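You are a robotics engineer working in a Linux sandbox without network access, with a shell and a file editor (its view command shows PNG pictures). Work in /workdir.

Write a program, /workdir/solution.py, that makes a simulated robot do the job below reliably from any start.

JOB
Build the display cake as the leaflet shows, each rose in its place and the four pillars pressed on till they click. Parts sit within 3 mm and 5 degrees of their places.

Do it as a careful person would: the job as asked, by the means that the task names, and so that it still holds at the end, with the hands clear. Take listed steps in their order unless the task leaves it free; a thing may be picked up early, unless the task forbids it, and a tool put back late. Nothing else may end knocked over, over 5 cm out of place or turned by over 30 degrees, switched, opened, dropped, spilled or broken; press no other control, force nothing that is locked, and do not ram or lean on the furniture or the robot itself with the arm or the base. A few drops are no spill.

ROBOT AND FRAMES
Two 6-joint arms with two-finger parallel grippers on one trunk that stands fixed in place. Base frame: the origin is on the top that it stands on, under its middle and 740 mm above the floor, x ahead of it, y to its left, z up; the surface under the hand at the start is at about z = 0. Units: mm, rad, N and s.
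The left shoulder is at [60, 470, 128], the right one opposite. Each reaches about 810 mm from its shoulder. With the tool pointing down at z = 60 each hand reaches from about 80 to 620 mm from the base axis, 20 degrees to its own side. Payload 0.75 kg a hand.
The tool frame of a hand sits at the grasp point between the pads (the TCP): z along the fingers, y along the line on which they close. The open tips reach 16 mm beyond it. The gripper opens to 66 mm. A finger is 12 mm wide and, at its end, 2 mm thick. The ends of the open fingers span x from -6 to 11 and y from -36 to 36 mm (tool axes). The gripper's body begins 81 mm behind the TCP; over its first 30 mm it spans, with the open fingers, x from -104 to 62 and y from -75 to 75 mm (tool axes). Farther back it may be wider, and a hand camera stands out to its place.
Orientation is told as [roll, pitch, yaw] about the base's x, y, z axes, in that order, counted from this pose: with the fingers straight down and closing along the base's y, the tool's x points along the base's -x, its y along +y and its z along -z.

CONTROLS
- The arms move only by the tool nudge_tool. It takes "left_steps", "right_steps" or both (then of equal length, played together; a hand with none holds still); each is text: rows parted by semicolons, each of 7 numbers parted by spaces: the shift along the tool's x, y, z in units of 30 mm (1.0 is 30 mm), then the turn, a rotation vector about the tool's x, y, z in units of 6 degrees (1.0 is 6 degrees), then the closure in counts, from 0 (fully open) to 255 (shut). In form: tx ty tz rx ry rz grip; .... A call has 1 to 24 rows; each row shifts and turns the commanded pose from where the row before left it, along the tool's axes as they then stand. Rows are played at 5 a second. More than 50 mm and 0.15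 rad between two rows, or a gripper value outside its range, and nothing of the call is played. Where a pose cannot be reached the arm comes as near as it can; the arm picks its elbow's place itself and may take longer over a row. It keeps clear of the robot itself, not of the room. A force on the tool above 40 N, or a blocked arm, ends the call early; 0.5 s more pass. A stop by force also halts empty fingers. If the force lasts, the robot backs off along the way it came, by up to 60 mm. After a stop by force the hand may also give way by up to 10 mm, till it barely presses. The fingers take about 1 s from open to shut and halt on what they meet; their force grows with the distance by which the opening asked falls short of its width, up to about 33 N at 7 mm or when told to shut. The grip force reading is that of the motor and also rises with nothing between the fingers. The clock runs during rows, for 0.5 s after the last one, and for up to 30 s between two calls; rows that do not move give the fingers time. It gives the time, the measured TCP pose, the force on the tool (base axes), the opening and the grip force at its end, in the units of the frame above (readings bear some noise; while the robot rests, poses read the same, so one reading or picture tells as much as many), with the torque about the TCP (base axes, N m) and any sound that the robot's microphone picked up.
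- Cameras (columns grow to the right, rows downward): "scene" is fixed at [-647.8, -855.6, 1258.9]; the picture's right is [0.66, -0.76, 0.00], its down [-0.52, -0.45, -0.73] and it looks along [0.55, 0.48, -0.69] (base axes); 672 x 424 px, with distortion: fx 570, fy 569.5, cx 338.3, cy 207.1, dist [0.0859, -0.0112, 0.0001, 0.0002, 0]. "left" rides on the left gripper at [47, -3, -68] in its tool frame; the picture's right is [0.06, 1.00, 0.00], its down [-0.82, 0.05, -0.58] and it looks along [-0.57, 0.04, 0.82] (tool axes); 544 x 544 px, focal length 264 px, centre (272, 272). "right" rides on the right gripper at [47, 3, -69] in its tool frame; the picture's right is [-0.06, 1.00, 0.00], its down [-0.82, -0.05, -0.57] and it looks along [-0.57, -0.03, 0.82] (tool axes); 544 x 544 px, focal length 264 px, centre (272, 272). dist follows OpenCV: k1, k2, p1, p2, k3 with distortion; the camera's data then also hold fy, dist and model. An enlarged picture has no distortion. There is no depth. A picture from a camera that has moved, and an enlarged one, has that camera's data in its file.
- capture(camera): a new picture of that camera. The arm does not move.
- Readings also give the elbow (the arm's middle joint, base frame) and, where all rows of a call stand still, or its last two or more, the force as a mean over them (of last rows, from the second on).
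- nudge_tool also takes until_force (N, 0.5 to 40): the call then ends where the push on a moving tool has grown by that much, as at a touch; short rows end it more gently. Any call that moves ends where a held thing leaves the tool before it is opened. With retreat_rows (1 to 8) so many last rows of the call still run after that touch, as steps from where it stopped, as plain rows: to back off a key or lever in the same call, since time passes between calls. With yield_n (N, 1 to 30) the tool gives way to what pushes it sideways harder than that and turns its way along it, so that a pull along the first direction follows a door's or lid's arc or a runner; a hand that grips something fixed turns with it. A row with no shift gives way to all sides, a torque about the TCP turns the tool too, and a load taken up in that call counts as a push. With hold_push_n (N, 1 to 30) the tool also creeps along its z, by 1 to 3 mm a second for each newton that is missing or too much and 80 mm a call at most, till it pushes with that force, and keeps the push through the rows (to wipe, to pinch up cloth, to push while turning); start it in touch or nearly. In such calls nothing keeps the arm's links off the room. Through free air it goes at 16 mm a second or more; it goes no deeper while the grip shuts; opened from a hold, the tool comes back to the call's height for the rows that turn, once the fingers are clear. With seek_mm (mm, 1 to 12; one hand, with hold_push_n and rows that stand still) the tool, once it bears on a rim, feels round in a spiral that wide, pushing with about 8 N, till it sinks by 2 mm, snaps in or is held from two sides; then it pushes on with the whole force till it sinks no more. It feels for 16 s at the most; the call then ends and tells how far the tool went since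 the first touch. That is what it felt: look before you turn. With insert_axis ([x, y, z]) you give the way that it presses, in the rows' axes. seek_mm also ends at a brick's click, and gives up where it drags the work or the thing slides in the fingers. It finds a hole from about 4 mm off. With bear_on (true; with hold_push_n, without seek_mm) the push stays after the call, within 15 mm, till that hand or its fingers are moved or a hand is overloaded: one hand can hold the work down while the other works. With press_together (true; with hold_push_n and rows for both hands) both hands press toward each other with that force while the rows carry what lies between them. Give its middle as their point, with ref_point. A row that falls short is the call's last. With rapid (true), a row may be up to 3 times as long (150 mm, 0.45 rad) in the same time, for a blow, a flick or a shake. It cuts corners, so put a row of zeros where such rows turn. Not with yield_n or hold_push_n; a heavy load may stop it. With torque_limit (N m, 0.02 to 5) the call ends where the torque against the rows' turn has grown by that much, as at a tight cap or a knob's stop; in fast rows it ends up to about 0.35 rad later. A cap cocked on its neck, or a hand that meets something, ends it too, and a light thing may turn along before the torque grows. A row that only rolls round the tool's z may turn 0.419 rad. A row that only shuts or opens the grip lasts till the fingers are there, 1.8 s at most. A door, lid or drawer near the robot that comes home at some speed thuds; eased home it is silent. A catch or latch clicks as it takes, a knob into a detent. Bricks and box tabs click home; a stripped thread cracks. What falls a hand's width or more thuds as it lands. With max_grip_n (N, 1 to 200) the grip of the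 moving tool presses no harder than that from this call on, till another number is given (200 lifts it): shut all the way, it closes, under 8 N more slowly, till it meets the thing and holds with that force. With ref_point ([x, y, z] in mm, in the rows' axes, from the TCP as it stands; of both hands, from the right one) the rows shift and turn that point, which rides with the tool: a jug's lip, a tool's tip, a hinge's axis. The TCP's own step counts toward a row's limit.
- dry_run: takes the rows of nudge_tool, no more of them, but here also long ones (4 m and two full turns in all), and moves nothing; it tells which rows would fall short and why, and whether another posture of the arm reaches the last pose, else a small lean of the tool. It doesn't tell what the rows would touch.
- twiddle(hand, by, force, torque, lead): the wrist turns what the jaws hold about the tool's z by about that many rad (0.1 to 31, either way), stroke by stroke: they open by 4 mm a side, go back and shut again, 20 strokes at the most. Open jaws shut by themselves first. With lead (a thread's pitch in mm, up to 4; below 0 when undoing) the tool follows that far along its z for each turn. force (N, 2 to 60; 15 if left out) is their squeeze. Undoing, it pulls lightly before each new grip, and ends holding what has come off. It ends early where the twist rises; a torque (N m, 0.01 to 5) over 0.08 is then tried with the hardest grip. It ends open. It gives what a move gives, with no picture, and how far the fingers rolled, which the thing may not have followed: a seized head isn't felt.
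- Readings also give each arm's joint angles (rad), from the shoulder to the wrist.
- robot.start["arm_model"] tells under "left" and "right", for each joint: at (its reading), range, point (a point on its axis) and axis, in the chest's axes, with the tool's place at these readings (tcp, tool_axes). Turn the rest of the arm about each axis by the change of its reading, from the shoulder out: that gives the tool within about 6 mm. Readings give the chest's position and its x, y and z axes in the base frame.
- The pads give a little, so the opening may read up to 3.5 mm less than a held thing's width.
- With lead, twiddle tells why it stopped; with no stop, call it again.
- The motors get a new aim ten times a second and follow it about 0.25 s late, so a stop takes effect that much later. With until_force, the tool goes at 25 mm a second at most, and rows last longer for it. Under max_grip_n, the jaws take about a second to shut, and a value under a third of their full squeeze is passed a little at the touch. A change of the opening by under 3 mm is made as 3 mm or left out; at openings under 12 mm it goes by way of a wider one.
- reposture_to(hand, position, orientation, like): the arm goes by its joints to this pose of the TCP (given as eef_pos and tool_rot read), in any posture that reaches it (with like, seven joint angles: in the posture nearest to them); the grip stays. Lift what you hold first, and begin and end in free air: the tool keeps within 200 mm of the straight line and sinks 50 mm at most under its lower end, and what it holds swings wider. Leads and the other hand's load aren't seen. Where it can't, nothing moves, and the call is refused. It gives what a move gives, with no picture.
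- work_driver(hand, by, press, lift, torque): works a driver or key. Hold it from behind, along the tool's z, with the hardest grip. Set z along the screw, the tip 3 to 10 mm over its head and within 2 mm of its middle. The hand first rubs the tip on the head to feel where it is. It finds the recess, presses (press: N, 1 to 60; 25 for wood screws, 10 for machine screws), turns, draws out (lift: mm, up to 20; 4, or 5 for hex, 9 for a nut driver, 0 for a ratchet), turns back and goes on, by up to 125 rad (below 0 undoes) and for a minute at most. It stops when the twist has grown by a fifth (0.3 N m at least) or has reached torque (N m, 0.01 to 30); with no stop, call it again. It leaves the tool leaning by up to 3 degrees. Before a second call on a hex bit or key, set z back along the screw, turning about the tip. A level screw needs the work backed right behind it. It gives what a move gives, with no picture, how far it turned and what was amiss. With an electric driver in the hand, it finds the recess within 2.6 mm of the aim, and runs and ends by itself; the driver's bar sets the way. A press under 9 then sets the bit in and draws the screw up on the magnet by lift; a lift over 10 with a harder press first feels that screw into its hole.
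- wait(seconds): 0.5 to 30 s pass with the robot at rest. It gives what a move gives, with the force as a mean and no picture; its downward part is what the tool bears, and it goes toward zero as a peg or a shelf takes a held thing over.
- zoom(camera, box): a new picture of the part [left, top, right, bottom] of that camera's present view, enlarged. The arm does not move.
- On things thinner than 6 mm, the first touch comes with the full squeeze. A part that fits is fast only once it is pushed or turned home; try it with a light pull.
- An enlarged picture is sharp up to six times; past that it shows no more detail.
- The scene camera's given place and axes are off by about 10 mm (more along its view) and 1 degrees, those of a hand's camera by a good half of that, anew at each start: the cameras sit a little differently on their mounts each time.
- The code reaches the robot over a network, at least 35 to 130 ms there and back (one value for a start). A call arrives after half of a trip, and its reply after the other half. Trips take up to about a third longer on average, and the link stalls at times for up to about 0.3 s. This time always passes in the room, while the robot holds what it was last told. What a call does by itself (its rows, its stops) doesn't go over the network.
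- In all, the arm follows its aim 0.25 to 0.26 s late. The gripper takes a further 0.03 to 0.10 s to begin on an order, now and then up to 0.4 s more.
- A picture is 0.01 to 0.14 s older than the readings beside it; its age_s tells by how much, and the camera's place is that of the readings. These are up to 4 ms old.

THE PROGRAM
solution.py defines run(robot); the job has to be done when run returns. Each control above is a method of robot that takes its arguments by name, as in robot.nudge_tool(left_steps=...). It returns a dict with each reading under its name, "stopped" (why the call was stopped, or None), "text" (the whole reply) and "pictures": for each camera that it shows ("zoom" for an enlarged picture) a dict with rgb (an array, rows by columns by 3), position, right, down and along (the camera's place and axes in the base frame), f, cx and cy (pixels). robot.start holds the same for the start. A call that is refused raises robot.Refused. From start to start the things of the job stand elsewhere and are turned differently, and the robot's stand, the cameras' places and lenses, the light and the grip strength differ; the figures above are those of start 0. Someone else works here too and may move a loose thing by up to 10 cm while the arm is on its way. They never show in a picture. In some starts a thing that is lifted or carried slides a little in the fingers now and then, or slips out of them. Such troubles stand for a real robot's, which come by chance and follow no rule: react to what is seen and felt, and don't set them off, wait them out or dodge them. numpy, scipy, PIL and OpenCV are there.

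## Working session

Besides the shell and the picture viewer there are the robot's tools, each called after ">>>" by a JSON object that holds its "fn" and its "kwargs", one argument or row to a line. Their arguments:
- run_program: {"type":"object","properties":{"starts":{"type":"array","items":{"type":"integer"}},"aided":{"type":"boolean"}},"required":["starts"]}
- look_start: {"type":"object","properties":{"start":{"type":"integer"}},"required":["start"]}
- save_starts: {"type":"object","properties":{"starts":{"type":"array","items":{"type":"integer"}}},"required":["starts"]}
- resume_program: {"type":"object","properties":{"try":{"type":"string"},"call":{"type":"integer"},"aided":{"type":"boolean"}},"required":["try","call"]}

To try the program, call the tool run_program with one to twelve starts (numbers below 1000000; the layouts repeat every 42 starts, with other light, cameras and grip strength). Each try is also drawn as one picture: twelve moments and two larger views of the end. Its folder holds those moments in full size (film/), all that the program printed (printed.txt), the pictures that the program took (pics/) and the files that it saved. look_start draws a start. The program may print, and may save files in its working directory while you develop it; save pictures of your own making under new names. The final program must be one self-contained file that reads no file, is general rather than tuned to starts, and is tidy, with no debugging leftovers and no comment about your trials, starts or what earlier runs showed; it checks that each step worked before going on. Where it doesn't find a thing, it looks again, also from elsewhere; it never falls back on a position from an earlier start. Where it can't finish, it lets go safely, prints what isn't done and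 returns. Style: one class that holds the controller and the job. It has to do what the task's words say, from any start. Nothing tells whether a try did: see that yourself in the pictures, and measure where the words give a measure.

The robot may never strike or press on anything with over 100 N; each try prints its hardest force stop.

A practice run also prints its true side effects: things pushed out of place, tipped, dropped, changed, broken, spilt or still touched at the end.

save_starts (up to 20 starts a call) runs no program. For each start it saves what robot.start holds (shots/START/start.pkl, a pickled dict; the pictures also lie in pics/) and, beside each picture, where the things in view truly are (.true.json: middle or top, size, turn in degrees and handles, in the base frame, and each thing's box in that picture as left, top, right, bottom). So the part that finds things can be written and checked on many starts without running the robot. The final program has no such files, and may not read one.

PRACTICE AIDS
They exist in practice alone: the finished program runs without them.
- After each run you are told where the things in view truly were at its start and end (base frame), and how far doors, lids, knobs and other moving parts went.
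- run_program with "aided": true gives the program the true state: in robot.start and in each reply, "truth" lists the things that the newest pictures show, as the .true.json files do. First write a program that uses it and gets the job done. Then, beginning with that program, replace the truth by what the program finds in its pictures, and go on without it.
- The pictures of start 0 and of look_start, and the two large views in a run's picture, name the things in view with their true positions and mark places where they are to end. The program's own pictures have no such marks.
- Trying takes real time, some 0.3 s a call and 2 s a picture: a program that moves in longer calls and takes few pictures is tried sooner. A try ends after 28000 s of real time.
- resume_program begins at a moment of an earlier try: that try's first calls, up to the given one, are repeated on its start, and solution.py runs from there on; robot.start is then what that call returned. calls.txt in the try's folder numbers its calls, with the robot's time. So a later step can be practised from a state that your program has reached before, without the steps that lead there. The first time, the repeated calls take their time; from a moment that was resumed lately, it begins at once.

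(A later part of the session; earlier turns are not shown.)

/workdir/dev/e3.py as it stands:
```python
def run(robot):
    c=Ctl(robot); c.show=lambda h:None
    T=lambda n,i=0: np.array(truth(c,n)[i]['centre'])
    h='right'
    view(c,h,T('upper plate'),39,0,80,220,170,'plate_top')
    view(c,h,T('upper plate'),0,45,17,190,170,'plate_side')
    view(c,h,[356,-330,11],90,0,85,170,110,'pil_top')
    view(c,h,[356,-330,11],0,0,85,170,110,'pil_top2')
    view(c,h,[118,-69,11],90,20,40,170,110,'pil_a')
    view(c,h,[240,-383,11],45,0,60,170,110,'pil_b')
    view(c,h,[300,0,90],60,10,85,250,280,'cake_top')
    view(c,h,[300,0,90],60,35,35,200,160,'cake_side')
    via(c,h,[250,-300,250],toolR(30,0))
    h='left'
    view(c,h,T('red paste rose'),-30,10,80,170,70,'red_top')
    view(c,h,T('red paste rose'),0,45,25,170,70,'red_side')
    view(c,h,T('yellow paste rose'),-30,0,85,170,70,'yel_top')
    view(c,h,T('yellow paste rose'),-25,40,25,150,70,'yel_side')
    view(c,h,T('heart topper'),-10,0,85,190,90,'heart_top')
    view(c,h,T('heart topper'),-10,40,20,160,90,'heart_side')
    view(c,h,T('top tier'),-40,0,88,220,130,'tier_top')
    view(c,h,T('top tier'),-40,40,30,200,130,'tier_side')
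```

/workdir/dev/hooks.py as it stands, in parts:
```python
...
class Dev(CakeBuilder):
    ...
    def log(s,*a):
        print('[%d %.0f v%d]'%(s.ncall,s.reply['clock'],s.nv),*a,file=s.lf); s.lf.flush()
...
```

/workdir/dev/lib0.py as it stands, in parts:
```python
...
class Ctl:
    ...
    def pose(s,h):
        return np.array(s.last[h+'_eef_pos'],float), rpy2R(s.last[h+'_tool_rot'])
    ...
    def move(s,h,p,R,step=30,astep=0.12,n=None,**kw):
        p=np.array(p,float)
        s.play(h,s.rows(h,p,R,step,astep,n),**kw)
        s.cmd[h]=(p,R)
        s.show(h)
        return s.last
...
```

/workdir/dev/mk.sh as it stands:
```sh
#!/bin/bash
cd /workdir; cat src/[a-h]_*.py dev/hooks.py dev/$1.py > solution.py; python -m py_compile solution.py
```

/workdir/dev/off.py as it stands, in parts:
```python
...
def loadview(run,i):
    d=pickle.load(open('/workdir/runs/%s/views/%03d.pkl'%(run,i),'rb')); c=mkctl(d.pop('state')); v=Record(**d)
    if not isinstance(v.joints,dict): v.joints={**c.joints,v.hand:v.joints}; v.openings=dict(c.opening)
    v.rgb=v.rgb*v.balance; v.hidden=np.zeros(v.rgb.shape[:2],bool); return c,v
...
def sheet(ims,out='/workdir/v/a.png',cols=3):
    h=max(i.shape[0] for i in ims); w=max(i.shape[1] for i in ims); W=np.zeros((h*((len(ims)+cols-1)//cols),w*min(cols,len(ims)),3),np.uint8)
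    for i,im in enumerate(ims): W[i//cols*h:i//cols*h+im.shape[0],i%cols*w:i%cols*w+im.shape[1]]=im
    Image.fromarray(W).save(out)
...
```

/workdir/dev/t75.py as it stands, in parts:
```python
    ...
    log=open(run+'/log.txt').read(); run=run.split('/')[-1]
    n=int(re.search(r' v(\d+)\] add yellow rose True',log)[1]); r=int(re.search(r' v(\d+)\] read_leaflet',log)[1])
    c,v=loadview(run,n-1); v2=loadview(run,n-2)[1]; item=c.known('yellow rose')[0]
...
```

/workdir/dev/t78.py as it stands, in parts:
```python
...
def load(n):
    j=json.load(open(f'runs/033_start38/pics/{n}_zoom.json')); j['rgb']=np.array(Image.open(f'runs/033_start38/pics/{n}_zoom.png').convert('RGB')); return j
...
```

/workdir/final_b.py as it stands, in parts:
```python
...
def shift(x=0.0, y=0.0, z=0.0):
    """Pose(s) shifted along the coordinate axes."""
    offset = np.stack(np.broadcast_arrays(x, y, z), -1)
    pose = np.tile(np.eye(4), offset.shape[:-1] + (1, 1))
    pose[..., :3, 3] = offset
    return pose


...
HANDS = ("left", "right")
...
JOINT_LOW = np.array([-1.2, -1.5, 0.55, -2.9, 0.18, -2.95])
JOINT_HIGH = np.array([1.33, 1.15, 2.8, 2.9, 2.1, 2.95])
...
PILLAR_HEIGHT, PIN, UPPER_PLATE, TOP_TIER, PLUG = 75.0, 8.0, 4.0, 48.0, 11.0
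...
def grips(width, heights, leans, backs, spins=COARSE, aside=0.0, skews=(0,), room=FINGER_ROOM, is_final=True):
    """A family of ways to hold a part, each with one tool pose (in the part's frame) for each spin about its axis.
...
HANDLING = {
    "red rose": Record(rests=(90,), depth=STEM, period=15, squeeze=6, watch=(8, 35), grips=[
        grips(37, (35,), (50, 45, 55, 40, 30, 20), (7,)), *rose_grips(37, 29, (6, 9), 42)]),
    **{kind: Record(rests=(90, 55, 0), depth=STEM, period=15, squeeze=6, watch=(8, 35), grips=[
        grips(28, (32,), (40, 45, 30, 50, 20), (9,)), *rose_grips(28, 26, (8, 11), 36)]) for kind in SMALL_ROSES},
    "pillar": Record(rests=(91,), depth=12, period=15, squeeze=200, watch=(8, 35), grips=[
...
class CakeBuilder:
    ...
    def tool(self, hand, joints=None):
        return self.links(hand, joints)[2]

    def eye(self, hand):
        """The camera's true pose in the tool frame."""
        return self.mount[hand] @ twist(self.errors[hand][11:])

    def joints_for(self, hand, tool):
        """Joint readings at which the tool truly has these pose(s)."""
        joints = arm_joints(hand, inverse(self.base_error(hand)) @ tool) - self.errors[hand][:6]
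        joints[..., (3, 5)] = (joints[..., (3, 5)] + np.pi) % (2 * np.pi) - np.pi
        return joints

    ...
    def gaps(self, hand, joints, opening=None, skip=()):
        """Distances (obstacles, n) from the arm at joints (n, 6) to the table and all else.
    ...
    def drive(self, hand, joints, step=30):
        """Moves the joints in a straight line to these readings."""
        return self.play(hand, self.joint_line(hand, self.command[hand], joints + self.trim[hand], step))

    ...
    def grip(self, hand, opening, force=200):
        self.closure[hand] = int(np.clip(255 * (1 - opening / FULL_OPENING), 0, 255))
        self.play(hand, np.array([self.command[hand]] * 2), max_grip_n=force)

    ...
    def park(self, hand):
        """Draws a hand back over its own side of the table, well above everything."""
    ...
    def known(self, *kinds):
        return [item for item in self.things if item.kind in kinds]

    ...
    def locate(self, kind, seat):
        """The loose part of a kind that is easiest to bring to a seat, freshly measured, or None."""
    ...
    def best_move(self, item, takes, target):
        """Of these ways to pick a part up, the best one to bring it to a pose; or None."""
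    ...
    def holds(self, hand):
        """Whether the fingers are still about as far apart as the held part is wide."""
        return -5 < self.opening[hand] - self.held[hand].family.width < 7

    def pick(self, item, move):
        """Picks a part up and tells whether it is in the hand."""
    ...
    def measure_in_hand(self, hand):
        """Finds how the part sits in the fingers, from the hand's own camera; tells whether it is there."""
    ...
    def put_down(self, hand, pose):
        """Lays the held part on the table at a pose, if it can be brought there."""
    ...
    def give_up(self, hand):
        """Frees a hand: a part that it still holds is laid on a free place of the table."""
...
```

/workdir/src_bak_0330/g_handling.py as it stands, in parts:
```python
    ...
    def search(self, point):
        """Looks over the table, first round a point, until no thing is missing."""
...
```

```bash
cd /workdir; for s in 227 232 233; do echo "#### $s"; sed -n '/===== top tier/,/add top tier/p' runs/035_start$s/log.txt | grep -v "found top" | cut -c1-200; done
```

```text
#### 227
[840 1058 v185] ===== top tier
[848 1072 v187] inspect [426.5 140.3  -0.6] tilt 0.4 az -167 head -1.9 
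[850 1074 v187] plan ('left', True, 40.0, 56.0, 0.8, 'grip', '[25.  17.7 52.1] tilt 145.0 az -60 head 120.0', 'target', '[327.3 -59.2 165. ] tilt 0.0 az -35 head -0.3') 
[866 1092 v188] pick (True, 37.6, 4.1) 
[868 1094 v189] in hand True 0.89 moved [ 2.1 -3.6 -1.7 -6.7 -6.9 -0. ] open 37.6
[868 1094 v189] turn changed 15
[872 1100 v190] in hand True 0.88 moved [ 3.3 -3.7 -1.2 -3.6 -4.4 -1. ] open 36.9
[877 1106 v193] over cake q=0.85 at [ 6.5 -1.3 52.5] lean [-6.2  2. ] head 13.8 surprise [ 0.  -0.7  0.   0.1 -0.2 -0.2] cake moved [ 0.7 -1.  -0. ]
[877 1106 v193] watch ('left', 'right') 
[877 1106 v193] turn changed None
[877 1106 v193] fit_part None 
[877 1106 v193] GIVE UP left 36.9
[878 1109 v193] > put_down [475.9 154.3   0. ] tilt 0.0 az 0 head 30.0
[880 1110 v194] in hand True 0.89 moved [-0.   0.6 -0.  -0.2  0.2 -0.9] open 36.9
[884 1118 v195] in hand True 0.92 moved [ 0.  -0.   0.   0.1 -0.1  0.1] open 36.9
[892 1125 v195] lower (1.0, array([ 0.3, -0. ,  1. , -0. ,  0.1,  0.1]), array([-1. ,  0.2,  0. ])) 
[894 1127 v195] put_down None 
[901 1137 v197] inspect [477.1 154.3  -0.7] tilt 0.4 az 100 head 1.3 
[903 1138 v197] plan ('left', True, 40.0, 56.0, 0.85, 'grip', '[-10.7 -28.7  52.1] tilt 145.0 az -15 head 165.0', 'target', '[326.9 -60.8 165. ] tilt 0.0 az -76 head -75.4') 
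[918 1159 v198] pick (True, 36.4, 4.9) 
[920 1160 v199] in hand True 0.90 moved [ 1.4 -4.7 -5.6 -6.7 -1.   0.1] open 36.4
[920 1160 v199] turn changed -75
[924 1168 v200] in hand True 0.90 moved [ 0.5  1.5  0.   1.8 -0.6 -0.8] open 35.8
[930 1177 v203] over cake q=0.81 at [ 3.6  1.4 54.5] lean [-3.  0.] head -75.8 surprise [ 0.2  0.2  0.   0.3  0.4 -0.4] cake moved [ 0.1 -0.9 -0.1]
[930 1177 v203] watch ('left', 'right') 
[935 1181 v205] over cake q=0.82 at [-0.1  0.8 34.7] lean [-0. -0.] head -74.9 surprise [-0.  -0.3  0.  -0.   0.  -0. ] cake moved [ 0.  -0.2 -0. ]
[940 1185 v207] over cake q=0.86 at [-0.4 -1.  26.4] lean [0.2 0.3] head -74.7 surprise [ 0.3 -0.1 -0.2 -0.3 -0.2  0.4] cake moved [ 0.1 -0.1 -0. ]
[955 1197 v207] lower (0.1, array([ 0.4, -0.1,  0.1, -0. , -0.3,  0.1]), array([ 0.7, -1.1,  1.9])) 
[958 1199 v209] over cake q=0.83 at [-0.2  0.2  0.5] lean [-0.   0.1] head -75.1 surprise [ 0.2  0.1  0.3  0.2 -0.1  0.1] cake moved [-0.4 -0.  -0. ]
[958 1199 v209] insert True 
[958 1199 v209] fit_part ('left', 'right') 
[963 1203 v211] over cake q=0.88 at [-0.9  0.8  0.4] lean [0.  0.1] head -75.8 surprise [-0.2  0.  -0.1 -0.   0.1 -0.7] cake moved [ 0.6 -0.4 -0. ]
[963 1203 v211] add top tier True
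#### 232
[1000 1297 v212] ===== top tier
[1008 1312 v214] inspect [524.8 201.2   0.4] tilt 0.3 az 115 head -0.3 
[1010 1313 v214] plan ('left', True, 40.0, 56.0, 0.59, 'grip', '[13.4 27.5 52.5] tilt 155.0 az -30 head 150.0', 'target', '[302.  -51.5 165. ] tilt 0.0 az -161 head -26.6') 
[1021 1327 v215] NOTE stopped in row 4 (left hand): the held thing left the tool; the commanded pose is now the measured one ['stopped in row 4 (left hand): the held thing left the tool; the commanded
[1021 1327 v215] pick (True, 17.7, 0.0) 
[1021 1327 v215] in hand False 0.83 moved [ 0.  0. -0.  0.  0.  0.] open 17.7
[1021 1327 v215] fit_part None 
[1021 1327 v215] GIVE UP left 17.7
[1032 1341 v218] inspect [523.1 202.1   0.1] tilt 0.4 az 98 head 1.2 
[1034 1342 v218] plan ('left', True, 40.0, 56.0, 0.59, 'grip', '[13.4 27.5 52.5] tilt 155.0 az -30 head 150.0', 'target', '[302.  -51.5 165. ] tilt 0.0 az -161 head -26.6') 
[1045 1356 v219] pick (True, 36.7, 6.3) 
[1047 1357 v220] in hand True 0.84 moved [-1.4  0.9 -0.2  0.3 -0.7 -1.5] open 36.7
[1047 1357 v220] turn changed -30
[1051 1365 v221] in hand True 0.85 moved [ 0.2 -0.1 -0.1 -0.1 -0.2 -1.6] open 36.4
[1056 1370 v224] over cake q=0.91 at [ 1.1  1.8 54.2] lean [-1.4  0.4] head -33.1 surprise [ 0.2  0.1 -0.1  0.1 -0.3 -1.8] cake moved [ 0.2  0.1 -0.1]
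[1056 1370 v224] watch ('left', 'right') 
[1061 1374 v226] over cake q=0.90 at [ 0.4 -0.9 34.3] lean [-0.3 -0.1] head -29.9 surprise [-0.2  0.4  0.2 -0.  -0.1 -0.2] cake moved [ 0.   0.3 -0. ]
[1067 1379 v228] over cake q=0.91 at [ 0.  -0.2 29.2] lean [-0.1  0.4] head -29.4 surprise [ 0.2 -0.2  0.  -0.  -0.2  0.5] cake moved [-0.1 -0.  -0. ]
[1086 1394 v228] lower (1.0, array([-0.2,  0.4,  1. , -0.1, -0.2,  0.2]), array([-2.8,  4.8, -3.3])) 
[1089 1396 v230] over cake q=0.90 at [0.1 0.4 0.9] lean [-0.4  0.2] head -31.3 surprise [ 0.1 -0.4 -0.4 -0.  -0.2 -1.2] cake moved [-0.3 -0.2  0. ]
[1089 1396 v230] insert True 
[1089 1396 v230] fit_part ('left', 'right') 
[1094 1400 v232] over cake q=0.89 at [-0.1  0.5  0.3] lean [-0.   0.1] head -31.6 surprise [-0.4  0.1 -0.6 -0.1  0.4 -0.2] cake moved [-0.   0.1  0. ]
[1094 1400 v232] add top tier True
#### 233
[807 1054 v188] ===== top tier
[816 1071 v190] inspect [536.7 264.1   0.2] tilt 0.3 az -175 head 0.9 
[818 1073 v190] plan ('left', True, 40.0, 56.0, 0.75, 'grip', '[-10.7 -28.7  52.1] tilt 145.0 az -15 head 165.0', 'target', '[350.1 -43.3 165. ] tilt 0.0 az -61 head -55.2') 
[832 1093 v191] pick (True, 37.0, 4.1) 
[834 1094 v192] in hand True 0.93 moved [ 1.4 -0.5 -1.  -1.9 -3.2  0.7] open 37.0
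[834 1094 v192] turn changed -60
[835 1097 v192] NOTE stopped in row 5 (left hand): the held thing left the tool; the commanded pose is now the measured one ['stopped in row 5 (left hand): the held thing left the tool; the commanded 
[835 1097 v192] travel failed left [320.55 -53.11 267.9 ]
[835 1097 v192] fit_part None 
[835 1097 v192] GIVE UP left 8.6
[846 1112 v195] inspect [556.5 190.4  -0.1] tilt 0.3 az 95 head -0.7 
[848 1114 v195] plan ('left', True, 40.0, 56.0, 0.71, 'grip', '[-17.7 -25.   52.1] tilt 145.0 az -30 head 150.0', 'target', '[350.1 -43.3 165. ] tilt 0.0 az -106 head -40.2') 
[860 1128 v196] pick (True, 37.0, 6.8) 
[862 1130 v197] in hand True 0.93 moved [ 2.   0.3 -0.3 -1.5 -2.4  0.3] open 37.0
[862 1130 v197] turn changed -45
[866 1137 v198] in hand True 0.89 moved [ 7.7 -4.7 -1.6 -6.5 -9.4  0.6] open 36.7
[872 1146 v201] over cake q=0.80 at [-2.7 -5.7 50.7] lean [-2.4 11. ] head -44.5 surprise [ 0.3 -0.4 -0.3  0.2  0.1  0.1] cake moved [ 0.9 -2.   0. ]
[872 1146 v201] watch ('left', 'right') 
[872 1146 v201] turn changed None
[872 1146 v201] fit_part None 
[872 1146 v201] GIVE UP left 36.7
[874 1153 v201] > put_down [464.4 263.6   0. ] tilt 0.0 az 0 head 0.0
[876 1155 v202] in hand True 0.90 moved [ 0.2  0.1  0.1 -0.4 -0.7  0.2] open 36.7
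[880 1163 v203] in hand True 0.86 moved [ 8.9 -6.9 -2.6 -7.6 -8.   0.3] open 35.6
[892 1174 v203] lower (0.9, array([ 1.3, -0.5,  0.9, -0.2, -0.4,  0.2]), array([-0.8, -0.4, -0.3])) 
[894 1176 v203] put_down None 
[901 1185 v205] inspect [466.3 262.9  -0.3] tilt 0.5 az -170 head 0.2 
[903 1186 v205] plan ('left', True, 40.0, 56.0, 0.84, 'grip', '[19.5 23.6 52.1] tilt 145.0 az -45 head 135.0', 'target', '[351.1 -45.4 165. ] tilt 0.0 az -4 head -10.2') 
[921 1210 v206] pick (True, 36.5, 4.8) 
[923 1212 v207] in hand True 0.07 moved [-3.4  5.8  2.3  3.7  4.3  0.5] open 36.5
[923 1212 v207] turn changed -15
[927 1221 v208] in hand True 0.47 moved [ 12.4  -8.    6.7  -8.2 -18.3  -0.7] open 36.5
[932 1226 v211] over cake q=0.30 at [11.3 -7.8 54.4] lean [-16.   11.3] head -15.7 surprise [-1.  -0.5  0.8  0.1  0.  -0.7] cake moved [-0.6 -0.6 -0.1]
[932 1226 v211] watch ('left', 'right') 
[933 1230 v211] travel failed left [375.33 -22.5  257.57]
[936 1233 v212] in hand True 0.25 moved [-1.5 -0.6  3.6 -3.1  0.7  1.1] open 36.5
[941 1239 v215] over cake q=0.32 at [ 1.1  2.  38.6] lean [-0.8  2. ] head -14.1 surprise [ 0.3 -0.3 -0.6  0.4 -0.8 -0.1] cake moved [ 0.1 -0.7 -0.1]
[941 1239 v215] watch ('left', 'right') 
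[941 1239 v215] turn changed 30
[945 1246 v216] in hand True 0.43 moved [ 1.1 -1.4  1.7 -4.3 -2.8 -0.1] open 36.5
[950 1251 v219] over cake q=0.20 at [ 5.6 -1.1 48.4] lean [-7.6 10.9] head 15.2 surprise [ 0.4 -2.7 -2.7 -8.7 -0.8  0.6] cake moved [ 0.4 -0.6 -0. ]
[950 1251 v219] watch ('left', 'right') 
[950 1251 v219] turn changed None
[950 1251 v219] fit_part None 
[950 1251 v219] GIVE UP left 36.5
[951 1255 v219] > put_down [465.9 368.    0. ] tilt 0.0 az 0 head 45.0
[953 1256 v220] in hand True 0.39 moved [-4.8  4.5 -1.6  5.5  7.2  1.4] open 36.2
[958 1265 v221] in hand True 0.41 moved [  9.5  -8.8  -1.7 -13.5 -12.3   2.1] open 35.4
[965 1272 v221] lower (8.6, array([ 0.1, -0.9,  8.6, -0.2,  0.1,  0.1]), array([-2.4, -0.1, 17.3])) 
[967 1275 v221] put_down None 
[973 1282 v223] inspect [463.4 366.4  -0. ] tilt 0.4 az -145 head -0.6 
[975 1284 v223] plan ('left', True, 40.0, 56.0, 1.14, 'grip', '[  5.1 -30.2  52.1] tilt 145.0 az 15 head -165.0', 'target', '[350.1 -44.4 165. ] tilt 0.0 az -100 head -115.4') 
[987 1298 v224] pick (True, 38.1, 6.1) 
[989 1300 v225] in hand True 0.94 moved [-0.6  1.  -0.3  0.2 -1.9 -0.2] open 38.1
[989 1300 v225] turn changed -120
[994 1311 v226] in hand True 0.92 moved [-0.1 -0.1  0.1 -0.3 -0.1 -2.1] open 38.1
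[1000 1320 v229] over cake q=0.78 at [-2.4  2.9 47.3] lean [-0.  -1.5] head -119.0 surprise [ 0.1 -0.6  0.5 -0.2  0.3  2.4] cake moved [-0.8 -0.3  0. ]
[1000 1320 v229] watch ('left', 'right') 
[1005 1324 v231] over cake q=0.76 at [-0.7  0.  32.8] lean [ 0.1 -0.6] head -121.3 surprise [-0.  -0.1 -0.3 -0.3  0.  -1.2] cake moved [ 0.2 -0.1  0. ]
[1012 1330 v233] over cake q=0.77 at [-0.1 -0.6 27.4] lean [-0.6  0.7] head -120.7 surprise [ 0.5  0.7 -0.7  0.6 -0.1 -0.6] cake moved [ 0.1 -0.2  0. ]
[1025 1341 v233] lower (0.1, array([ 0.1,  0.1,  0.1,  0.3, -0.1, -0.1]), array([-1.4,  1.9, -2. ])) 
[1028 1343 v235] over cake q=0.93 at [-0.4  0.   0.5] lean [0.3 0.4] head -119.8 surprise [-0.4 -0.1  0.2 -0.3 -0.4  0.3] cake moved [ 0.4  0.5 -0. ]
[1028 1343 v235] insert True 
[1028 1343 v235] fit_part ('left', 'right') 
[1033 1347 v237] over cake q=0.86 at [-0.2  0.   0.3] lean [-0.   0.2] head -120.3 surprise [-0.1 -0.  -0.2  0.2  0.3 -0.4] cake moved [-0.1  0.1 -0. ]
[1033 1347 v237] add top tier True
```

```bash
cd /workdir; cat > dev/t79.py <<'E'
exec(open('/workdir/dev/off.py').read())
c,v=loadview('035_start229',185)
print('table',c.table)
for t in c.things: print(t.kind,t.pose[:3,3])
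item=c.known('top tier')[0]
for pos in ((630.8,30),(648.7,-5)):
  item.pose=shift(*pos,0)
  for hand in HANDS:
    for fam in HANDLING['top tier'].grips:
        tools=(item.pose@fam.tools).reshape(-1,4,4); j=c.joints_for(hand,tools); room=np.minimum(j-JOINT_LOW,JOINT_HIGH-j)
        ins=room.min(1)>0.015
        print(pos,hand,'in reach',ins.sum(),'of',len(ins),'limit joints',np.bincount(room.argmin(1)[~ins],minlength=6))
        if ins.any():
            g=c.gaps(hand,j[ins],opening=fam.opening,skip=[item]); print('   best gap',g.min(0).max().round(1),'which',np.bincount(g.argmin(0)))
tr=pickle.load(open('runs/035_start229/trace.pkl','rb'))
for n,cmd,j,r in tr:
    if 765<=n<=772: print(n,c.tool('left',j['left'])[:3,3],r['left_opening'],r['left_gripper_force'],r['left_contact_force'],r['text'][:0])
E
python3 dev/t79.py; grep -h "^\[.*survey True" runs/035_*/log.txt; python3 - <<'E'
import glob,re,collections
n=collections.Counter(); d=collections.Counter()
for f in sorted(glob.glob('runs/03[2-9]_start*/log.txt'))+sorted(glob.glob('runs/02[0-9]_start*/log.txt')):
    t=open(f).read()
    if 'INJECTED' in t: continue
    kind=None
    for l in t.split('\n'):
        if '=====' in l: kind=l.split('===== ')[1]
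        if 'pick (True' in l: n[kind]+=1
        if 'left the tool' in l: d[kind]+=1; print(f.split('/')[1],kind,l[:60])
print(n,d)
E
```

```text
table [[ -65. -675.]
 [ 725.  575.]]
fixtures [0. 0. 0.]
bottom tier [353.09 -53.11   0.  ]
leaflet [ 530.26 -289.44    0.03]
block [323.8  225.53   1.13]
topper [222.26 190.26   0.68]
red rose [353.74 -53.49  70.23]
pink rose [285.3   -0.18  66.88]
yellow rose [266.2  -52.91  66.98]
white rose [ 285.19 -107.21   67.06]
pillar [388.91 -16.93  86.  ]
pillar [316.91 -17.29  86.  ]
pillar [389.27 -88.93  86.  ]
pillar [317.27 -89.29  86.  ]
upper plate [352.95 -52.49 153.36]
top tier [630.77  30.03  -0.3 ]
(630.8, 30) left in reach 0 of 72 limit joints [ 0  0 72  0  0  0]
(630.8, 30) left in reach 0 of 72 limit joints [ 0  0 72  0  0  0]
(630.8, 30) right in reach 0 of 72 limit joints [ 0  0 72  0  0  0]
(630.8, 30) right in reach 0 of 72 limit joints [ 0  0 72  0  0  0]
(648.7, -5) left in reach 0 of 72 limit joints [ 0  0 72  0  0  0]
(648.7, -5) left in reach 0 of 72 limit joints [ 0  0 72  0  0  0]
(648.7, -5) right in reach 0 of 72 limit joints [ 0  0 72  0  0  0]
(648.7, -5) right in reach 0 of 72 limit joints [ 0  0 72  0  0  0]
765 [596.91  83.38  53.55] 55.9 0.1 [-1.1, 1.3, 4.1] 
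766 [596.18  82.07  52.34] 39.0 7.4 [-3.0, 2.5, 5.1] 
767 [595.12  83.35  81.58] 38.1 4.9 [1.5, -0.7, -4.0] 
768 [595.32  83.35  82.57] 38.1 5.1 [1.8, -0.3, -3.0] 
770 [592.11  36.78 216.6 ] 16.7 0.0 [0.3, -0.6, 0.7] 
771 [592.11  36.78 216.6 ] 55.7 0.1 [-1.4, 0.6, 0.0] 
772 [591.84  36.45 260.66] 55.7 0.2 [-6.7, 6.5, -3.1] 
[107 205 v31] survey True [ -65. -625.  725.  625.]
[109 203 v31] survey True [ -65. -675.  725.  575.]
[110 190 v32] survey True [ -65. -675.  715.  575.]
[126 225 v37] survey True [-165. -575.  615.  675.]
[109 203 v31] survey True [ -65. -675.  725.  575.]
[108 201 v31] survey True [ -75. -675.  715.  575.]
[113 210 v31] survey True [ -55. -675.  725.  575.]
[113 198 v31] survey True [ -65. -675.  725.  575.]
[108 204 v31] survey True [-115. -625.  675.  625.]
[108 194 v31] survey True [ -75. -635.  725.  625.]
[109 195 v31] survey True [ -65. -675.  725.  575.]
[110 203 v31] survey True [ -65. -675.  725.  575.]
035_start229 top tier [770 990 v183] NOTE stopped in row 8 (left hand): the held t
035_start232 pink rose [246 405 v61] NOTE stopped in row 23 (left hand): the held t
035_start232 pink rose [278 452 v68] NOTE stopped in row 4 (left hand): the held th
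035_start232 top tier [1021 1327 v215] NOTE stopped in row 4 (left hand): the held
035_start233 top tier [835 1097 v192] NOTE stopped in row 5 (left hand): the held 
027_start45 upper plate [786 1022 v173] NOTE stopped in row 7 (right hand): the held
027_start46 top tier [890 1176 v198] NOTE stopped in row 4 (left hand): the held 
029_start27 upper plate [841 1078 v177] NOTE stopped in row 1 (right hand): the held
Counter({'pillar': 405, 'red rose': 123, 'upper plate': 102, 'pink rose': 83, 'yellow rose': 82, 'top tier': 79, 'white rose': 78, 'topper': 77, None: 20}) Counter({'top tier': 4, 'pink rose': 2, 'upper plate': 2})
```

```bash
cd /workdir; python3 - <<'E'
import glob,re,numpy as np
for f in sorted(glob.glob('runs/0[23][0-9]_start*/log.txt')):
    t=open(f).read()
    if 'INJECTED' in t or '===== top tier' not in t: continue
    seg=t.split('===== top tier')[1].split('=====')[0]
    others=[np.linalg.norm(np.array(m.split(),float)[3:5]) for m in re.findall(r'in hand True 0\.[789]\d moved \[(.*?)\]',t.split('===== top tier')[0])]
    for blk in seg.split('] plan (')[1:]:
        g=re.search(r"'(\w+)', (\w+),.*'grip', '\[(.*?)\] tilt ([\d.]+) az (-?\d+)",blk)
        p=re.search(r'pick \((\w+), ([\d.]+), ([\d.]+)',blk)
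        if not p: continue
        pos=np.array(g[3].split(),float); side=np.sign(np.cross([np.cos(np.radians(int(g[5]))),np.sin(np.radians(int(g[5]))),0],pos)[2])
        mv=[np.array(m.split(),float) for m in re.findall(r'in hand \w+ [\d.]+ moved \[(.*?)\]',blk)]
        print(f.split('/')[1].ljust(13),g[1][0],'lean',int(180-float(g[4])),'side %+d'%side,p[1][0],p[2],p[3],'tilts',[round(float(np.linalg.norm(m[3:5])),1) for m in mv],'dz',[float(m[2]) for m in mv],'SLIP' if 'left the tool' in blk else '','GIVEUP' if 'GIVE' in blk else '')
E
grep -l "top tier" dev/e*.py dev/x*.py; cat dev/x9.py | head -30
```

```text
021_start1    l lean 35 side -1 T 37.9 5.4 tilts [] dz []  
022_start0    l lean 15 side +1 T 36.0 8.2 tilts [0.1, 0.1] dz [0.5, -0.1]  
022_start10   l lean 35 side +1 T 37.7 5.7 tilts [2.7, 0.0] dz [-0.8, -0.0]  
022_start15   l lean 15 side +1 T 36.3 5.5 tilts [0.5, 0.3] dz [0.1, -0.1]  
022_start16   l lean 35 side +1 T 38.2 6.5 tilts [3.7, 0.0] dz [-0.7, 0.1]  
022_start18   l lean 35 side -1 F 56.5 0.0 tilts [] dz []  
022_start18   l lean 35 side +1 T 39.5 5.5 tilts [1.7, 0.2] dz [-0.2, -0.1]  
022_start19   l lean 35 side +1 T 37.4 5.9 tilts [3.8, 0.4] dz [-1.3, -0.1]  
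022_start2    l lean 15 side -1 T 36.3 6.1 tilts [0.2, 1.9] dz [0.2, -0.4]  
022_start4    l lean 25 side +1 T 38.0 6.8 tilts [0.1, 0.1] dz [0.2, 0.1]  
022_start6    l lean 25 side +1 T 35.5 6.7 tilts [0.3, 0.4] dz [0.1, 0.1]  
022_start7    l lean 15 side -1 T 35.2 6.1 tilts [0.4, 0.4] dz [0.0, -0.1]  
022_start8    l lean 25 side +1 T 36.5 6.2 tilts [1.0, 0.5] dz [-0.7, -0.6]  
022_start9    l lean 35 side +1 T 36.3 6.3 tilts [8.2, 0.4, 0.4] dz [-4.4, -0.2, -0.0]  GIVEUP
022_start9    l lean 35 side +1 T 38.6 5.3 tilts [0.7, 0.4] dz [-0.7, -0.1]  
027_start42   l lean 15 side +1 T 36.3 4.5 tilts [0.3, 0.1] dz [0.2, -0.1]  
027_start43   l lean 35 side -1 T 38.0 5.7 tilts [5.4, 0.3] dz [-1.3, -0.1]  
027_start44   l lean 15 side +1 T 36.2 4.7 tilts [0.5, 0.1] dz [0.1, -0.1]  
027_start45   l lean 25 side +1 T 37.8 6.1 tilts [0.1, 0.1] dz [-0.1, 0.1]  
027_start46   l lean 25 side +1 T 22.6 0.0 tilts [0.0] dz [0.0] SLIP GIVEUP
027_start46   l lean 25 side +1 T 37.8 6.0 tilts [0.1, 0.3] dz [0.2, -0.1]  
027_start47   l lean 35 side +1 T 36.0 6.8 tilts [9.0, 0.6] dz [-2.6, 0.1]  
027_start48   l lean 25 side +1 T 36.0 4.7 tilts [1.9, 0.8] dz [-0.3, -0.3]  
027_start49   l lean 15 side -1 T 35.3 3.4 tilts [0.3, 0.5] dz [0.3, -0.1]  
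027_start50   l lean 25 side +1 T 36.1 8.4 tilts [0.1, 0.2] dz [0.2, 0.1]  
027_start51   l lean 35 side +1 T 35.9 5.6 tilts [6.9, 0.1, 0.1] dz [-2.4, 0.1, -0.0]  GIVEUP
027_start51   r lean 25 side -1 T 37.4 6.7 tilts [0.1, 0.2] dz [0.2, -0.1]  
027_start52   l lean 35 side -1 T 36.7 5.6 tilts [12.3, 0.1] dz [-4.5, -0.1]  
027_start53   l lean 35 side +1 T 38.8 5.3 tilts [0.9, 0.4] dz [0.0, -0.2]  
028_start54   l lean 15 side -1 F 56.1 0.0 tilts [] dz []  
028_start54   l lean 15 side +1 T 36.6 6.0 tilts [0.1, 0.2] dz [-0.2, -0.1]  
028_start55   l lean 35 side +1 T 36.3 6.4 tilts [6.7, 0.8] dz [-7.3, -0.3]  
028_start56   l lean 35 side +1 T 36.8 4.9 tilts [2.9, 0.4] dz [-0.7, 0.0]  
028_start58   l lean 35 side -1 T 20.2 0.1 tilts [0.0] dz [0.0]  GIVEUP
028_start58   l lean 35 side -1 T 35.8 6.2 tilts [5.2, 0.3] dz [-1.7, 0.1]  
028_start59   l lean 25 side +1 T 36.1 5.9 tilts [6.2, 0.1, 0.2] dz [-2.8, -0.0, 0.0]  GIVEUP
028_start59   l lean 25 side -1 T 37.7 4.8 tilts [0.5, 0.3] dz [-0.4, -0.1]  
028_start60   l lean 35 side -1 T 36.9 6.1 tilts [2.8, 2.3] dz [-0.2, -0.6]  
028_start61   l lean 35 side +1 T 36.7 5.4 tilts [10.7, 0.0] dz [-4.1, 0.0]  
028_start84   l lean 15 side +1 T 36.6 6.4 tilts [0.2, 0.1] dz [-0.1, -0.1]  
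028_start91   l lean 15 side -1 T 36.3 6.2 tilts [0.3, 0.2] dz [0.1, -0.1]  
028_start92   l lean 25 side +1 T 35.7 5.9 tilts [6.4, 0.3] dz [-1.8, 0.0]  
028_start93   l lean 25 side +1 T 36.6 5.2 tilts [0.4, 0.1] dz [-0.1, -0.0]  
029_start21   l lean 15 side -1 T 36.4 6.0 tilts [0.1, 0.3] dz [0.1, -0.1]  
029_start22   l lean 25 side +1 T 35.8 6.0 tilts [0.7, 0.1] dz [-0.7, -0.3]  
029_start23   l lean 35 side -1 T 36.4 6.2 tilts [20.7, 0.0, 0.8] dz [-2.7, -0.0, -0.1]  GIVEUP
029_start23   l lean 35 side +1 T 36.4 6.8 tilts [9.7, 0.2] dz [-4.9, 0.0]  
029_start24   l lean 15 side +1 T 35.9 5.4 tilts [0.1, 0.5] dz [0.2, -0.0]  
029_start25   l lean 25 side +1 T 38.0 4.6 tilts [3.4, 0.3] dz [-0.8, -0.0]  
029_start26   l lean 15 side +1 T 35.3 8.8 tilts [0.8, 0.4] dz [-0.4, -0.3]  GIVEUP
029_start26   r lean 15 side -1 T 36.4 6.4 tilts [4.6, 0.1] dz [-0.1, -0.0]  
029_start27   l lean 35 side -1 T 37.2 4.7 tilts [2.7, 0.4] dz [-0.6, -0.0]  
029_start28   l lean 25 side +1 T 35.3 6.2 tilts [11.1, 0.4] dz [-2.6, -0.1]  
029_start29   l lean 15 side +1 T 36.4 3.7 tilts [0.1, 9.9, 0.4] dz [0.4, -2.5, -0.1]  
029_start57   l lean 15 side +1 T 36.3 7.2 tilts [0.3, 0.0] dz [0.4, -0.1]  
032_start20   l lean 15 side +1 T 35.8 6.7 tilts [0.2, 0.1] dz [0.1, -0.1]  
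032_start24   l lean 15 side +1 T 35.9 5.4 tilts [0.1, 0.4] dz [0.3, -0.1]  
032_start49   l lean 15 side -1 T 36.4 6.5 tilts [0.1, 2.4] dz [0.0, -3.6]  
032_start68   l lean 15 side +1 T 36.6 6.1 tilts [0.4, 0.1] dz [0.1, -0.0]  
032_start70   l lean 25 side +1 T 36.9 7.0 tilts [0.4, 0.1] dz [0.1, -0.1]  
032_start71   l lean 15 side -1 T 35.1 6.5 tilts [0.3, 0.3] dz [0.2, -0.0]  
034_start33   l lean 35 side +1 T 36.1 6.5 tilts [10.6, 0.2] dz [-4.5, 0.0]  
034_start37   l lean 15 side +1 T 35.4 4.0 tilts [0.0, 0.1] dz [0.2, -0.0]  
034_start38   l lean 25 side +1 T 37.8 4.1 tilts [0.7, 0.8] dz [-0.6, -0.3]  
035_start217  l lean 15 side -1 T 36.4 7.7 tilts [0.4, 5.1] dz [0.1, -1.5]  
035_start223  l lean 35 side +1 T 37.4 5.4 tilts [3.3, 0.1] dz [-1.2, -0.0]  
035_start224  l lean 25 side +1 T 38.0 4.2 tilts [0.4, 0.1] dz [-0.1, -0.1]  
035_start225  l lean 15 side +1 T 36.3 6.0 tilts [0.4, 0.1] dz [0.1, -0.1]  
035_start226  l lean 35 side -1 T 36.0 7.1 tilts [6.2, 0.3] dz [-1.7, 0.1]  
035_start227  l lean 35 side +1 T 37.6 4.1 tilts [9.6, 5.7, 0.3, 0.1] dz [-1.7, -1.2, -0.0, 0.0]  GIVEUP
035_start227  l lean 35 side -1 T 36.4 4.9 tilts [6.8, 1.9] dz [-5.6, 0.0]  
035_start228  l lean 35 side -1 T 36.6 3.6 tilts [4.0, 0.2] dz [-0.9, -0.0]  
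035_start229  l lean 35 side +1 T 38.1 4.9 tilts [5.6] dz [-1.1] SLIP GIVEUP
035_start230  l lean 15 side +1 T 35.7 4.8 tilts [0.5, 0.4] dz [0.3, -0.1]  
035_start231  l lean 15 side -1 T 36.5 3.9 tilts [0.3, 0.5] dz [0.3, -0.1]  
035_start232  l lean 25 side +1 T 17.7 0.0 tilts [0.0] dz [-0.0] SLIP GIVEUP
035_start232  l lean 25 side +1 T 36.7 6.3 tilts [0.8, 0.2] dz [-0.2, -0.1]  
035_start233  l lean 35 side -1 T 37.0 4.1 tilts [3.7] dz [-1.0] SLIP GIVEUP
035_start233  l lean 35 side -1 T 37.0 6.8 tilts [2.8, 11.4, 0.8, 11.0] dz [-0.3, -1.6, 0.1, -2.6]  GIVEUP
035_start233  l lean 35 side +1 T 36.5 4.8 tilts [5.7, 20.1, 3.2, 5.1, 9.1, 18.3] dz [2.3, 6.7, 3.6, 1.7, -1.6, -1.7]  GIVEUP
035_start233  l lean 35 side -1 T 38.1 6.1 tilts [1.9, 0.3] dz [-0.3, 0.1]  
dev/e3.py
dev/x2.py
LOAD="/workdir/runs/020_start1/step9.pkl"
def experiment(c):
    if not globals().get('LOAD'):
        c.prepare(); c.survey(); c.order=c.read_leaflet()
    n=len(c.built)-1
    for i,(kind,place) in enumerate(c.steps(c.order)):
        if i>=n and not c.add(kind,place): break
    for h in HANDS: c.park(h)
```

```bash
cd /workdir; grep -n "top tier" -B2 -A8 dev/e3.py | head -50; grep -n "SAVED step10" runs/035_start2*/log.txt; sed -n '805,809p' runs/035_start233/calls.txt; cat > dev/x13.py <<'E'
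LOAD="/workdir/runs/035_start233/step10.pkl"
PATIENCE=99; TOUGH=True
def experiment(c):
    kind='top tier'; c.place=np.eye(4); c.barred={h:[] for h in HANDS}
    for lean,back,squeeze in ((0,0,6),(8,2,6),(15,5,6),(15,2,6),(25,3,6),(35,5,6),(35,3,6),(45,6,6),(55,8,6)):
        HANDLING[kind].grips=[grips(40,(TOP_TIER,),(lean,),(back,),aside=a) for a in (30.5,-30.5)]; HANDLING[kind].squeeze=squeeze
        c.log('#### lean',lean,'back',back,'squeeze',squeeze)
        item=c.locate(kind,c.cake.pose)
        if not item: c.log('no item'); break
        goal=shift(480,250,0) if item.pose[1,3]>300 else shift(480,370,0)
        takes=[t for t in c.takes(item,item.pose,False) if t.hand=='left']; move=takes and c.best_move(item,takes,goal)
        if not move: c.log('no move'); continue
        c.grip('left',move.family.opening)
        if not c.pick(item,move): continue
        c.measure_in_hand('left')
        for _ in range(2):
            if c.holds('left'):
                here=c.tool('left'); c.drive('left',c.joints_for('left',shift(-60,0,15)@here),20); c.drive('left',c.joints_for('left',here),20); c.measure_in_hand('left')
        if c.holds('left'): c.put_down('left',move.target)
        c.give_up('left')
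    item=c.locate(kind,c.cake.pose)
    for h in HANDS: c.park(h)
E
dev/mk.sh x13
```

```text
19-    view(c,h,T('heart topper'),-10,0,85,190,90,'heart_top')
20-    view(c,h,T('heart topper'),-10,40,20,160,90,'heart_side')
21:    view(c,h,T('top tier'),-40,0,88,220,130,'tier_top')
22:    view(c,h,T('top tier'),-40,40,30,200,130,'tier_side')
runs/035_start217/log.txt:244:[823 1100 v185] SAVED step10
runs/035_start223/log.txt:238:[797 1048 v187] SAVED step10
runs/035_start224/log.txt:244:[805 1046 v187] SAVED step10
runs/035_start225/log.txt:270:[920 1238 v199] SAVED step10
runs/035_start226/log.txt:244:[845 1131 v189] SAVED step10
runs/035_start227/log.txt:244:[840 1058 v185] SAVED step10
runs/035_start228/log.txt:232:[760 1024 v178] SAVED step10
runs/035_start229/log.txt:226:[745 952 v179] SAVED step10
runs/035_start230/log.txt:235:[786 1030 v186] SAVED step10
runs/035_start231/log.txt:234:[833 1060 v184] SAVED step10
runs/035_start232/log.txt:286:[1000 1297 v212] SAVED step10
runs/035_start233/log.txt:234:[807 1054 v188] SAVED step10
805 1053.6 s wait
806 1053.7 s zoom
807 1053.8 s zoom
808 1058.2 s nudge_tool
809 1060.0 s nudge_tool
```

>>> {"fn": "resume_program", "kwargs": {
  "try": "035_start233",
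  "call": 807
}}

```text
start 233: the program ran to its end; ended at 1442 s after 310 calls; force stops 0; side effects: none; picture: runs/036_start233/film.png
truly, at the start (base frame, mm): bottom tier middle [347.0, -44.0, 49.0], turned -85.0 degrees; red paste rose middle [116.0, 20.0, 18.0], turned -85.0 degrees; pink paste rose middle [193.0, 184.0, 18.0], turned -172.0 degrees; yellow paste rose middle [223.0, 268.0, 18.0], turned 43.0 degrees; white paste rose middle [116.0, 278.0, 18.0], turned -156.0 degrees; upper plate middle [425.0, -265.0, 17.0], turned -90.0 degrees; top tier middle [534.0, 262.0, 24.0], turned -97.0 degrees; heart topper middle [526.0, 74.0, 31.0], turned -83.0 degrees; cake pillar middle [338.0, -448.0, 11.0], turned -22.0 degrees; cake pillar middle [212.0, -277.0, 11.0], turned 72.0 degrees; cake pillar middle [309.0, -261.0, 11.0], turned 134.0 degrees; cake pillar middle [120.0, -233.0, 11.0], turned -97.0 degrees; flower block middle [320.0, 225.0, 12.0], turned -90.0 degrees; display cake leaflet middle [611.0, -337.0, 133.0], turned -90.0 degrees
truly, at the end (base frame, mm): bottom tier middle [346.0, -46.0, 49.0], turned -85.0 degrees; pink paste rose middle [274.0, 2.0, 84.0], turned -73.0 degrees; yellow paste rose middle [259.0, -52.0, 84.0], turned 71.0 degrees; white paste rose middle [282.0, -105.0, 84.0], turned -96.0 degrees; upper plate middle [346.0, -45.0, 170.0], turned -86.0 degrees; top tier middle [469.0, 373.0, 24.0], turned -75.0 degrees; heart topper middle [526.0, 74.0, 31.0], turned -83.0 degrees; cake pillar middle [307.0, -13.0, 124.0], turned 1.0 degrees; cake pillar middle [379.0, -7.0, 124.0], turned -53.0 degrees; cake pillar middle [313.0, -85.0, 124.0], turned -78.0 degrees; display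 cake leaflet middle [611.0, -337.0, 133.0], turned -90.0 degrees; flower block middle [320.0, 225.0, 12.0], turned -90.0 degrees
```

```bash
cd /workdir; cp final_b.py solution.py; grep -E "####|pick|in hand|NOTE|no move|no item|lower|GIVE|Error|real" runs/036_start233/log.txt | cut -c1-150; cat > dev/t80.py <<'E'
exec(open('/workdir/dev/off.py').read())
import re
L=open('runs/036_start233/log.txt').read().split('\n'); ims=[]
for l in L:
    if '####' in l: name=l.split('#### ')[1]; first=True
    if 'in hand' in l and first:
        first=False; n=int(re.search(r'v(\d+)\]',l)[1])-1
        c,v=loadview('036_start233',n); im=(np.clip(v.rgb/255,0,1)**.6*255).astype(np.uint8); im=cv2.resize(im,(390,390)); cv2.putText(im,name,(3,14),0,.5,(255,255,0),1); ims.append(im)
sheet(ims,'/tmp/sheets/tier.png',4)
E
python3 dev/t80.py
```

```text
[807 1054 v188] #### lean 0 back 0 squeeze 6
[829 1086 v191] pick (True, 36.2, 7.0) 
[831 1087 v192] in hand True 0.97 moved [-3.2 -0.5 -0.   0.   0.2  1. ] open 36.2
[832 1089 v192] NOTE stopped in row 4 (left hand): the held thing left the tool; the commanded pose is now the measured one ['stopped in row 4 (left h
[833 1090 v192] in hand False 0.97 moved [ 0. -0.  0. -0.  0.  0.] open 0.0
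[833 1090 v192] GIVE UP left 0.0
[835 1093 v192] #### lean 8 back 2 squeeze 6
[858 1122 v196] pick (False, 55.9, 0.1) 
[858 1122 v196] #### lean 15 back 5 squeeze 6
[879 1148 v199] pick (True, 36.2, 6.5) 
[881 1149 v200] in hand True 0.87 moved [-1.2  1.7  0.1 -0.4 -0.6 -1.3] open 36.2
[885 1153 v201] in hand True 0.91 moved [ 0.1 -0.1 -0.  -0.1 -0.1  0.1] open 36.2
[889 1157 v202] in hand True 0.89 moved [ 0.  -0.1 -0.  -0.1 -0.1  0.3] open 35.9
[890 1157 v203] in hand True 0.90 moved [-0.   0.   0.   0.   0.   0.1] open 35.9
[894 1162 v204] in hand True 0.88 moved [ 0.  -0.  -0.  -0.1  0.  -0.1] open 35.9
[901 1169 v204] lower (0.4, array([ 0.4, -0.2,  0.4, -0. , -0.1, -0.1]), array([0.3, 0.8, 1.2])) 
[903 1171 v204] #### lean 15 back 2 squeeze 6
[922 1196 v207] pick (True, 37.0, 4.1) 
[924 1197 v208] in hand True 0.87 moved [-1.4  1.8  0.2 -0.1 -0.2  0.7] open 37.0
[928 1201 v209] in hand True 0.88 moved [ 0.  -0.  -0.  -0.  -0.1  0.5] open 37.0
[932 1206 v210] in hand True 0.89 moved [ 0.  -0.   0.  -0.  -0.   0.4] open 37.0
[933 1206 v211] in hand True 0.88 moved [ 0.   0.  -0.  -0.  -0.  -0.1] open 37.0
[937 1211 v212] in hand True 0.82 moved [ 4.   1.2  1.3  1.7 -4.9 -1.3] open 36.2
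[945 1218 v212] lower (2.2, array([ 0.9,  0.3,  2.2, -0.1, -0.3, -0. ]), array([-3.4,  2.1, -1. ])) 
[947 1221 v212] #### lean 25 back 3 squeeze 6
[967 1246 v215] pick (True, 37.8, 4.6) 
[969 1247 v216] in hand True 0.88 moved [-0.2  1.4 -0.  -1.5 -1.1  1.9] open 37.8
[973 1252 v217] in hand True 0.90 moved [ 0.  -0.   0.  -0.1 -0.   0.9] open 37.8
[977 1256 v218] in hand True 0.88 moved [ 0.1 -0.1 -0.  -0.  -0.1 -0. ] open 37.8
[978 1256 v219] in hand True 0.89 moved [ 0.  -0.  -0.  -0.  -0.   0.1] open 37.8
[982 1261 v220] in hand True 0.93 moved [ 0.  -0.   0.   0.1  0.  -0.6] open 37.8
[990 1268 v220] lower (0.5, array([ 1.8, -0.3,  0.5, -0.2, -0.4, -0.1]), array([ 2.4, -0.5,  3.5])) 
[992 1271 v220] #### lean 35 back 5 squeeze 6
[1012 1303 v223] pick (True, 16.7, 0.2) 
[1012 1303 v223] in hand False 0.95 moved [ 0.  0. -0.  0. -0. -0.] open 16.7
[1012 1303 v223] GIVE UP left 16.7
[1014 1306 v223] #### lean 35 back 3 squeeze 6
[1039 1336 v227] NOTE stopped in row 4 (left hand): the held thing left the tool; the commanded pose is now the measured one ['stopped in row 4 (left 
[1039 1336 v227] pick (True, 23.2, 0.0) 
[1039 1336 v227] in hand False 0.93 moved [-0.  0.  0. -0.  0. -0.] open 23.2
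[1039 1336 v227] GIVE UP left 23.2
[1041 1339 v227] #### lean 45 back 6 squeeze 6
[1070 1376 v231] pick (True, 32.4, 0.1) 
[1070 1376 v231] in hand False 0.94 moved [-0. -0. -0.  0. -0.  0.] open 32.4
[1070 1376 v231] GIVE UP left 32.4
[1072 1378 v231] #### lean 55 back 8 squeeze 6
[1103 1420 v235] pick (True, 30.5, 0.1) 
[1103 1420 v235] in hand False 0.95 moved [ 0.  0. -0.  0.  0. -0.] open 30.5
[1103 1420 v235] GIVE UP left 30.5
[1117 1442 v238] real time 514.1491968631744 cpu 12.357476457
```

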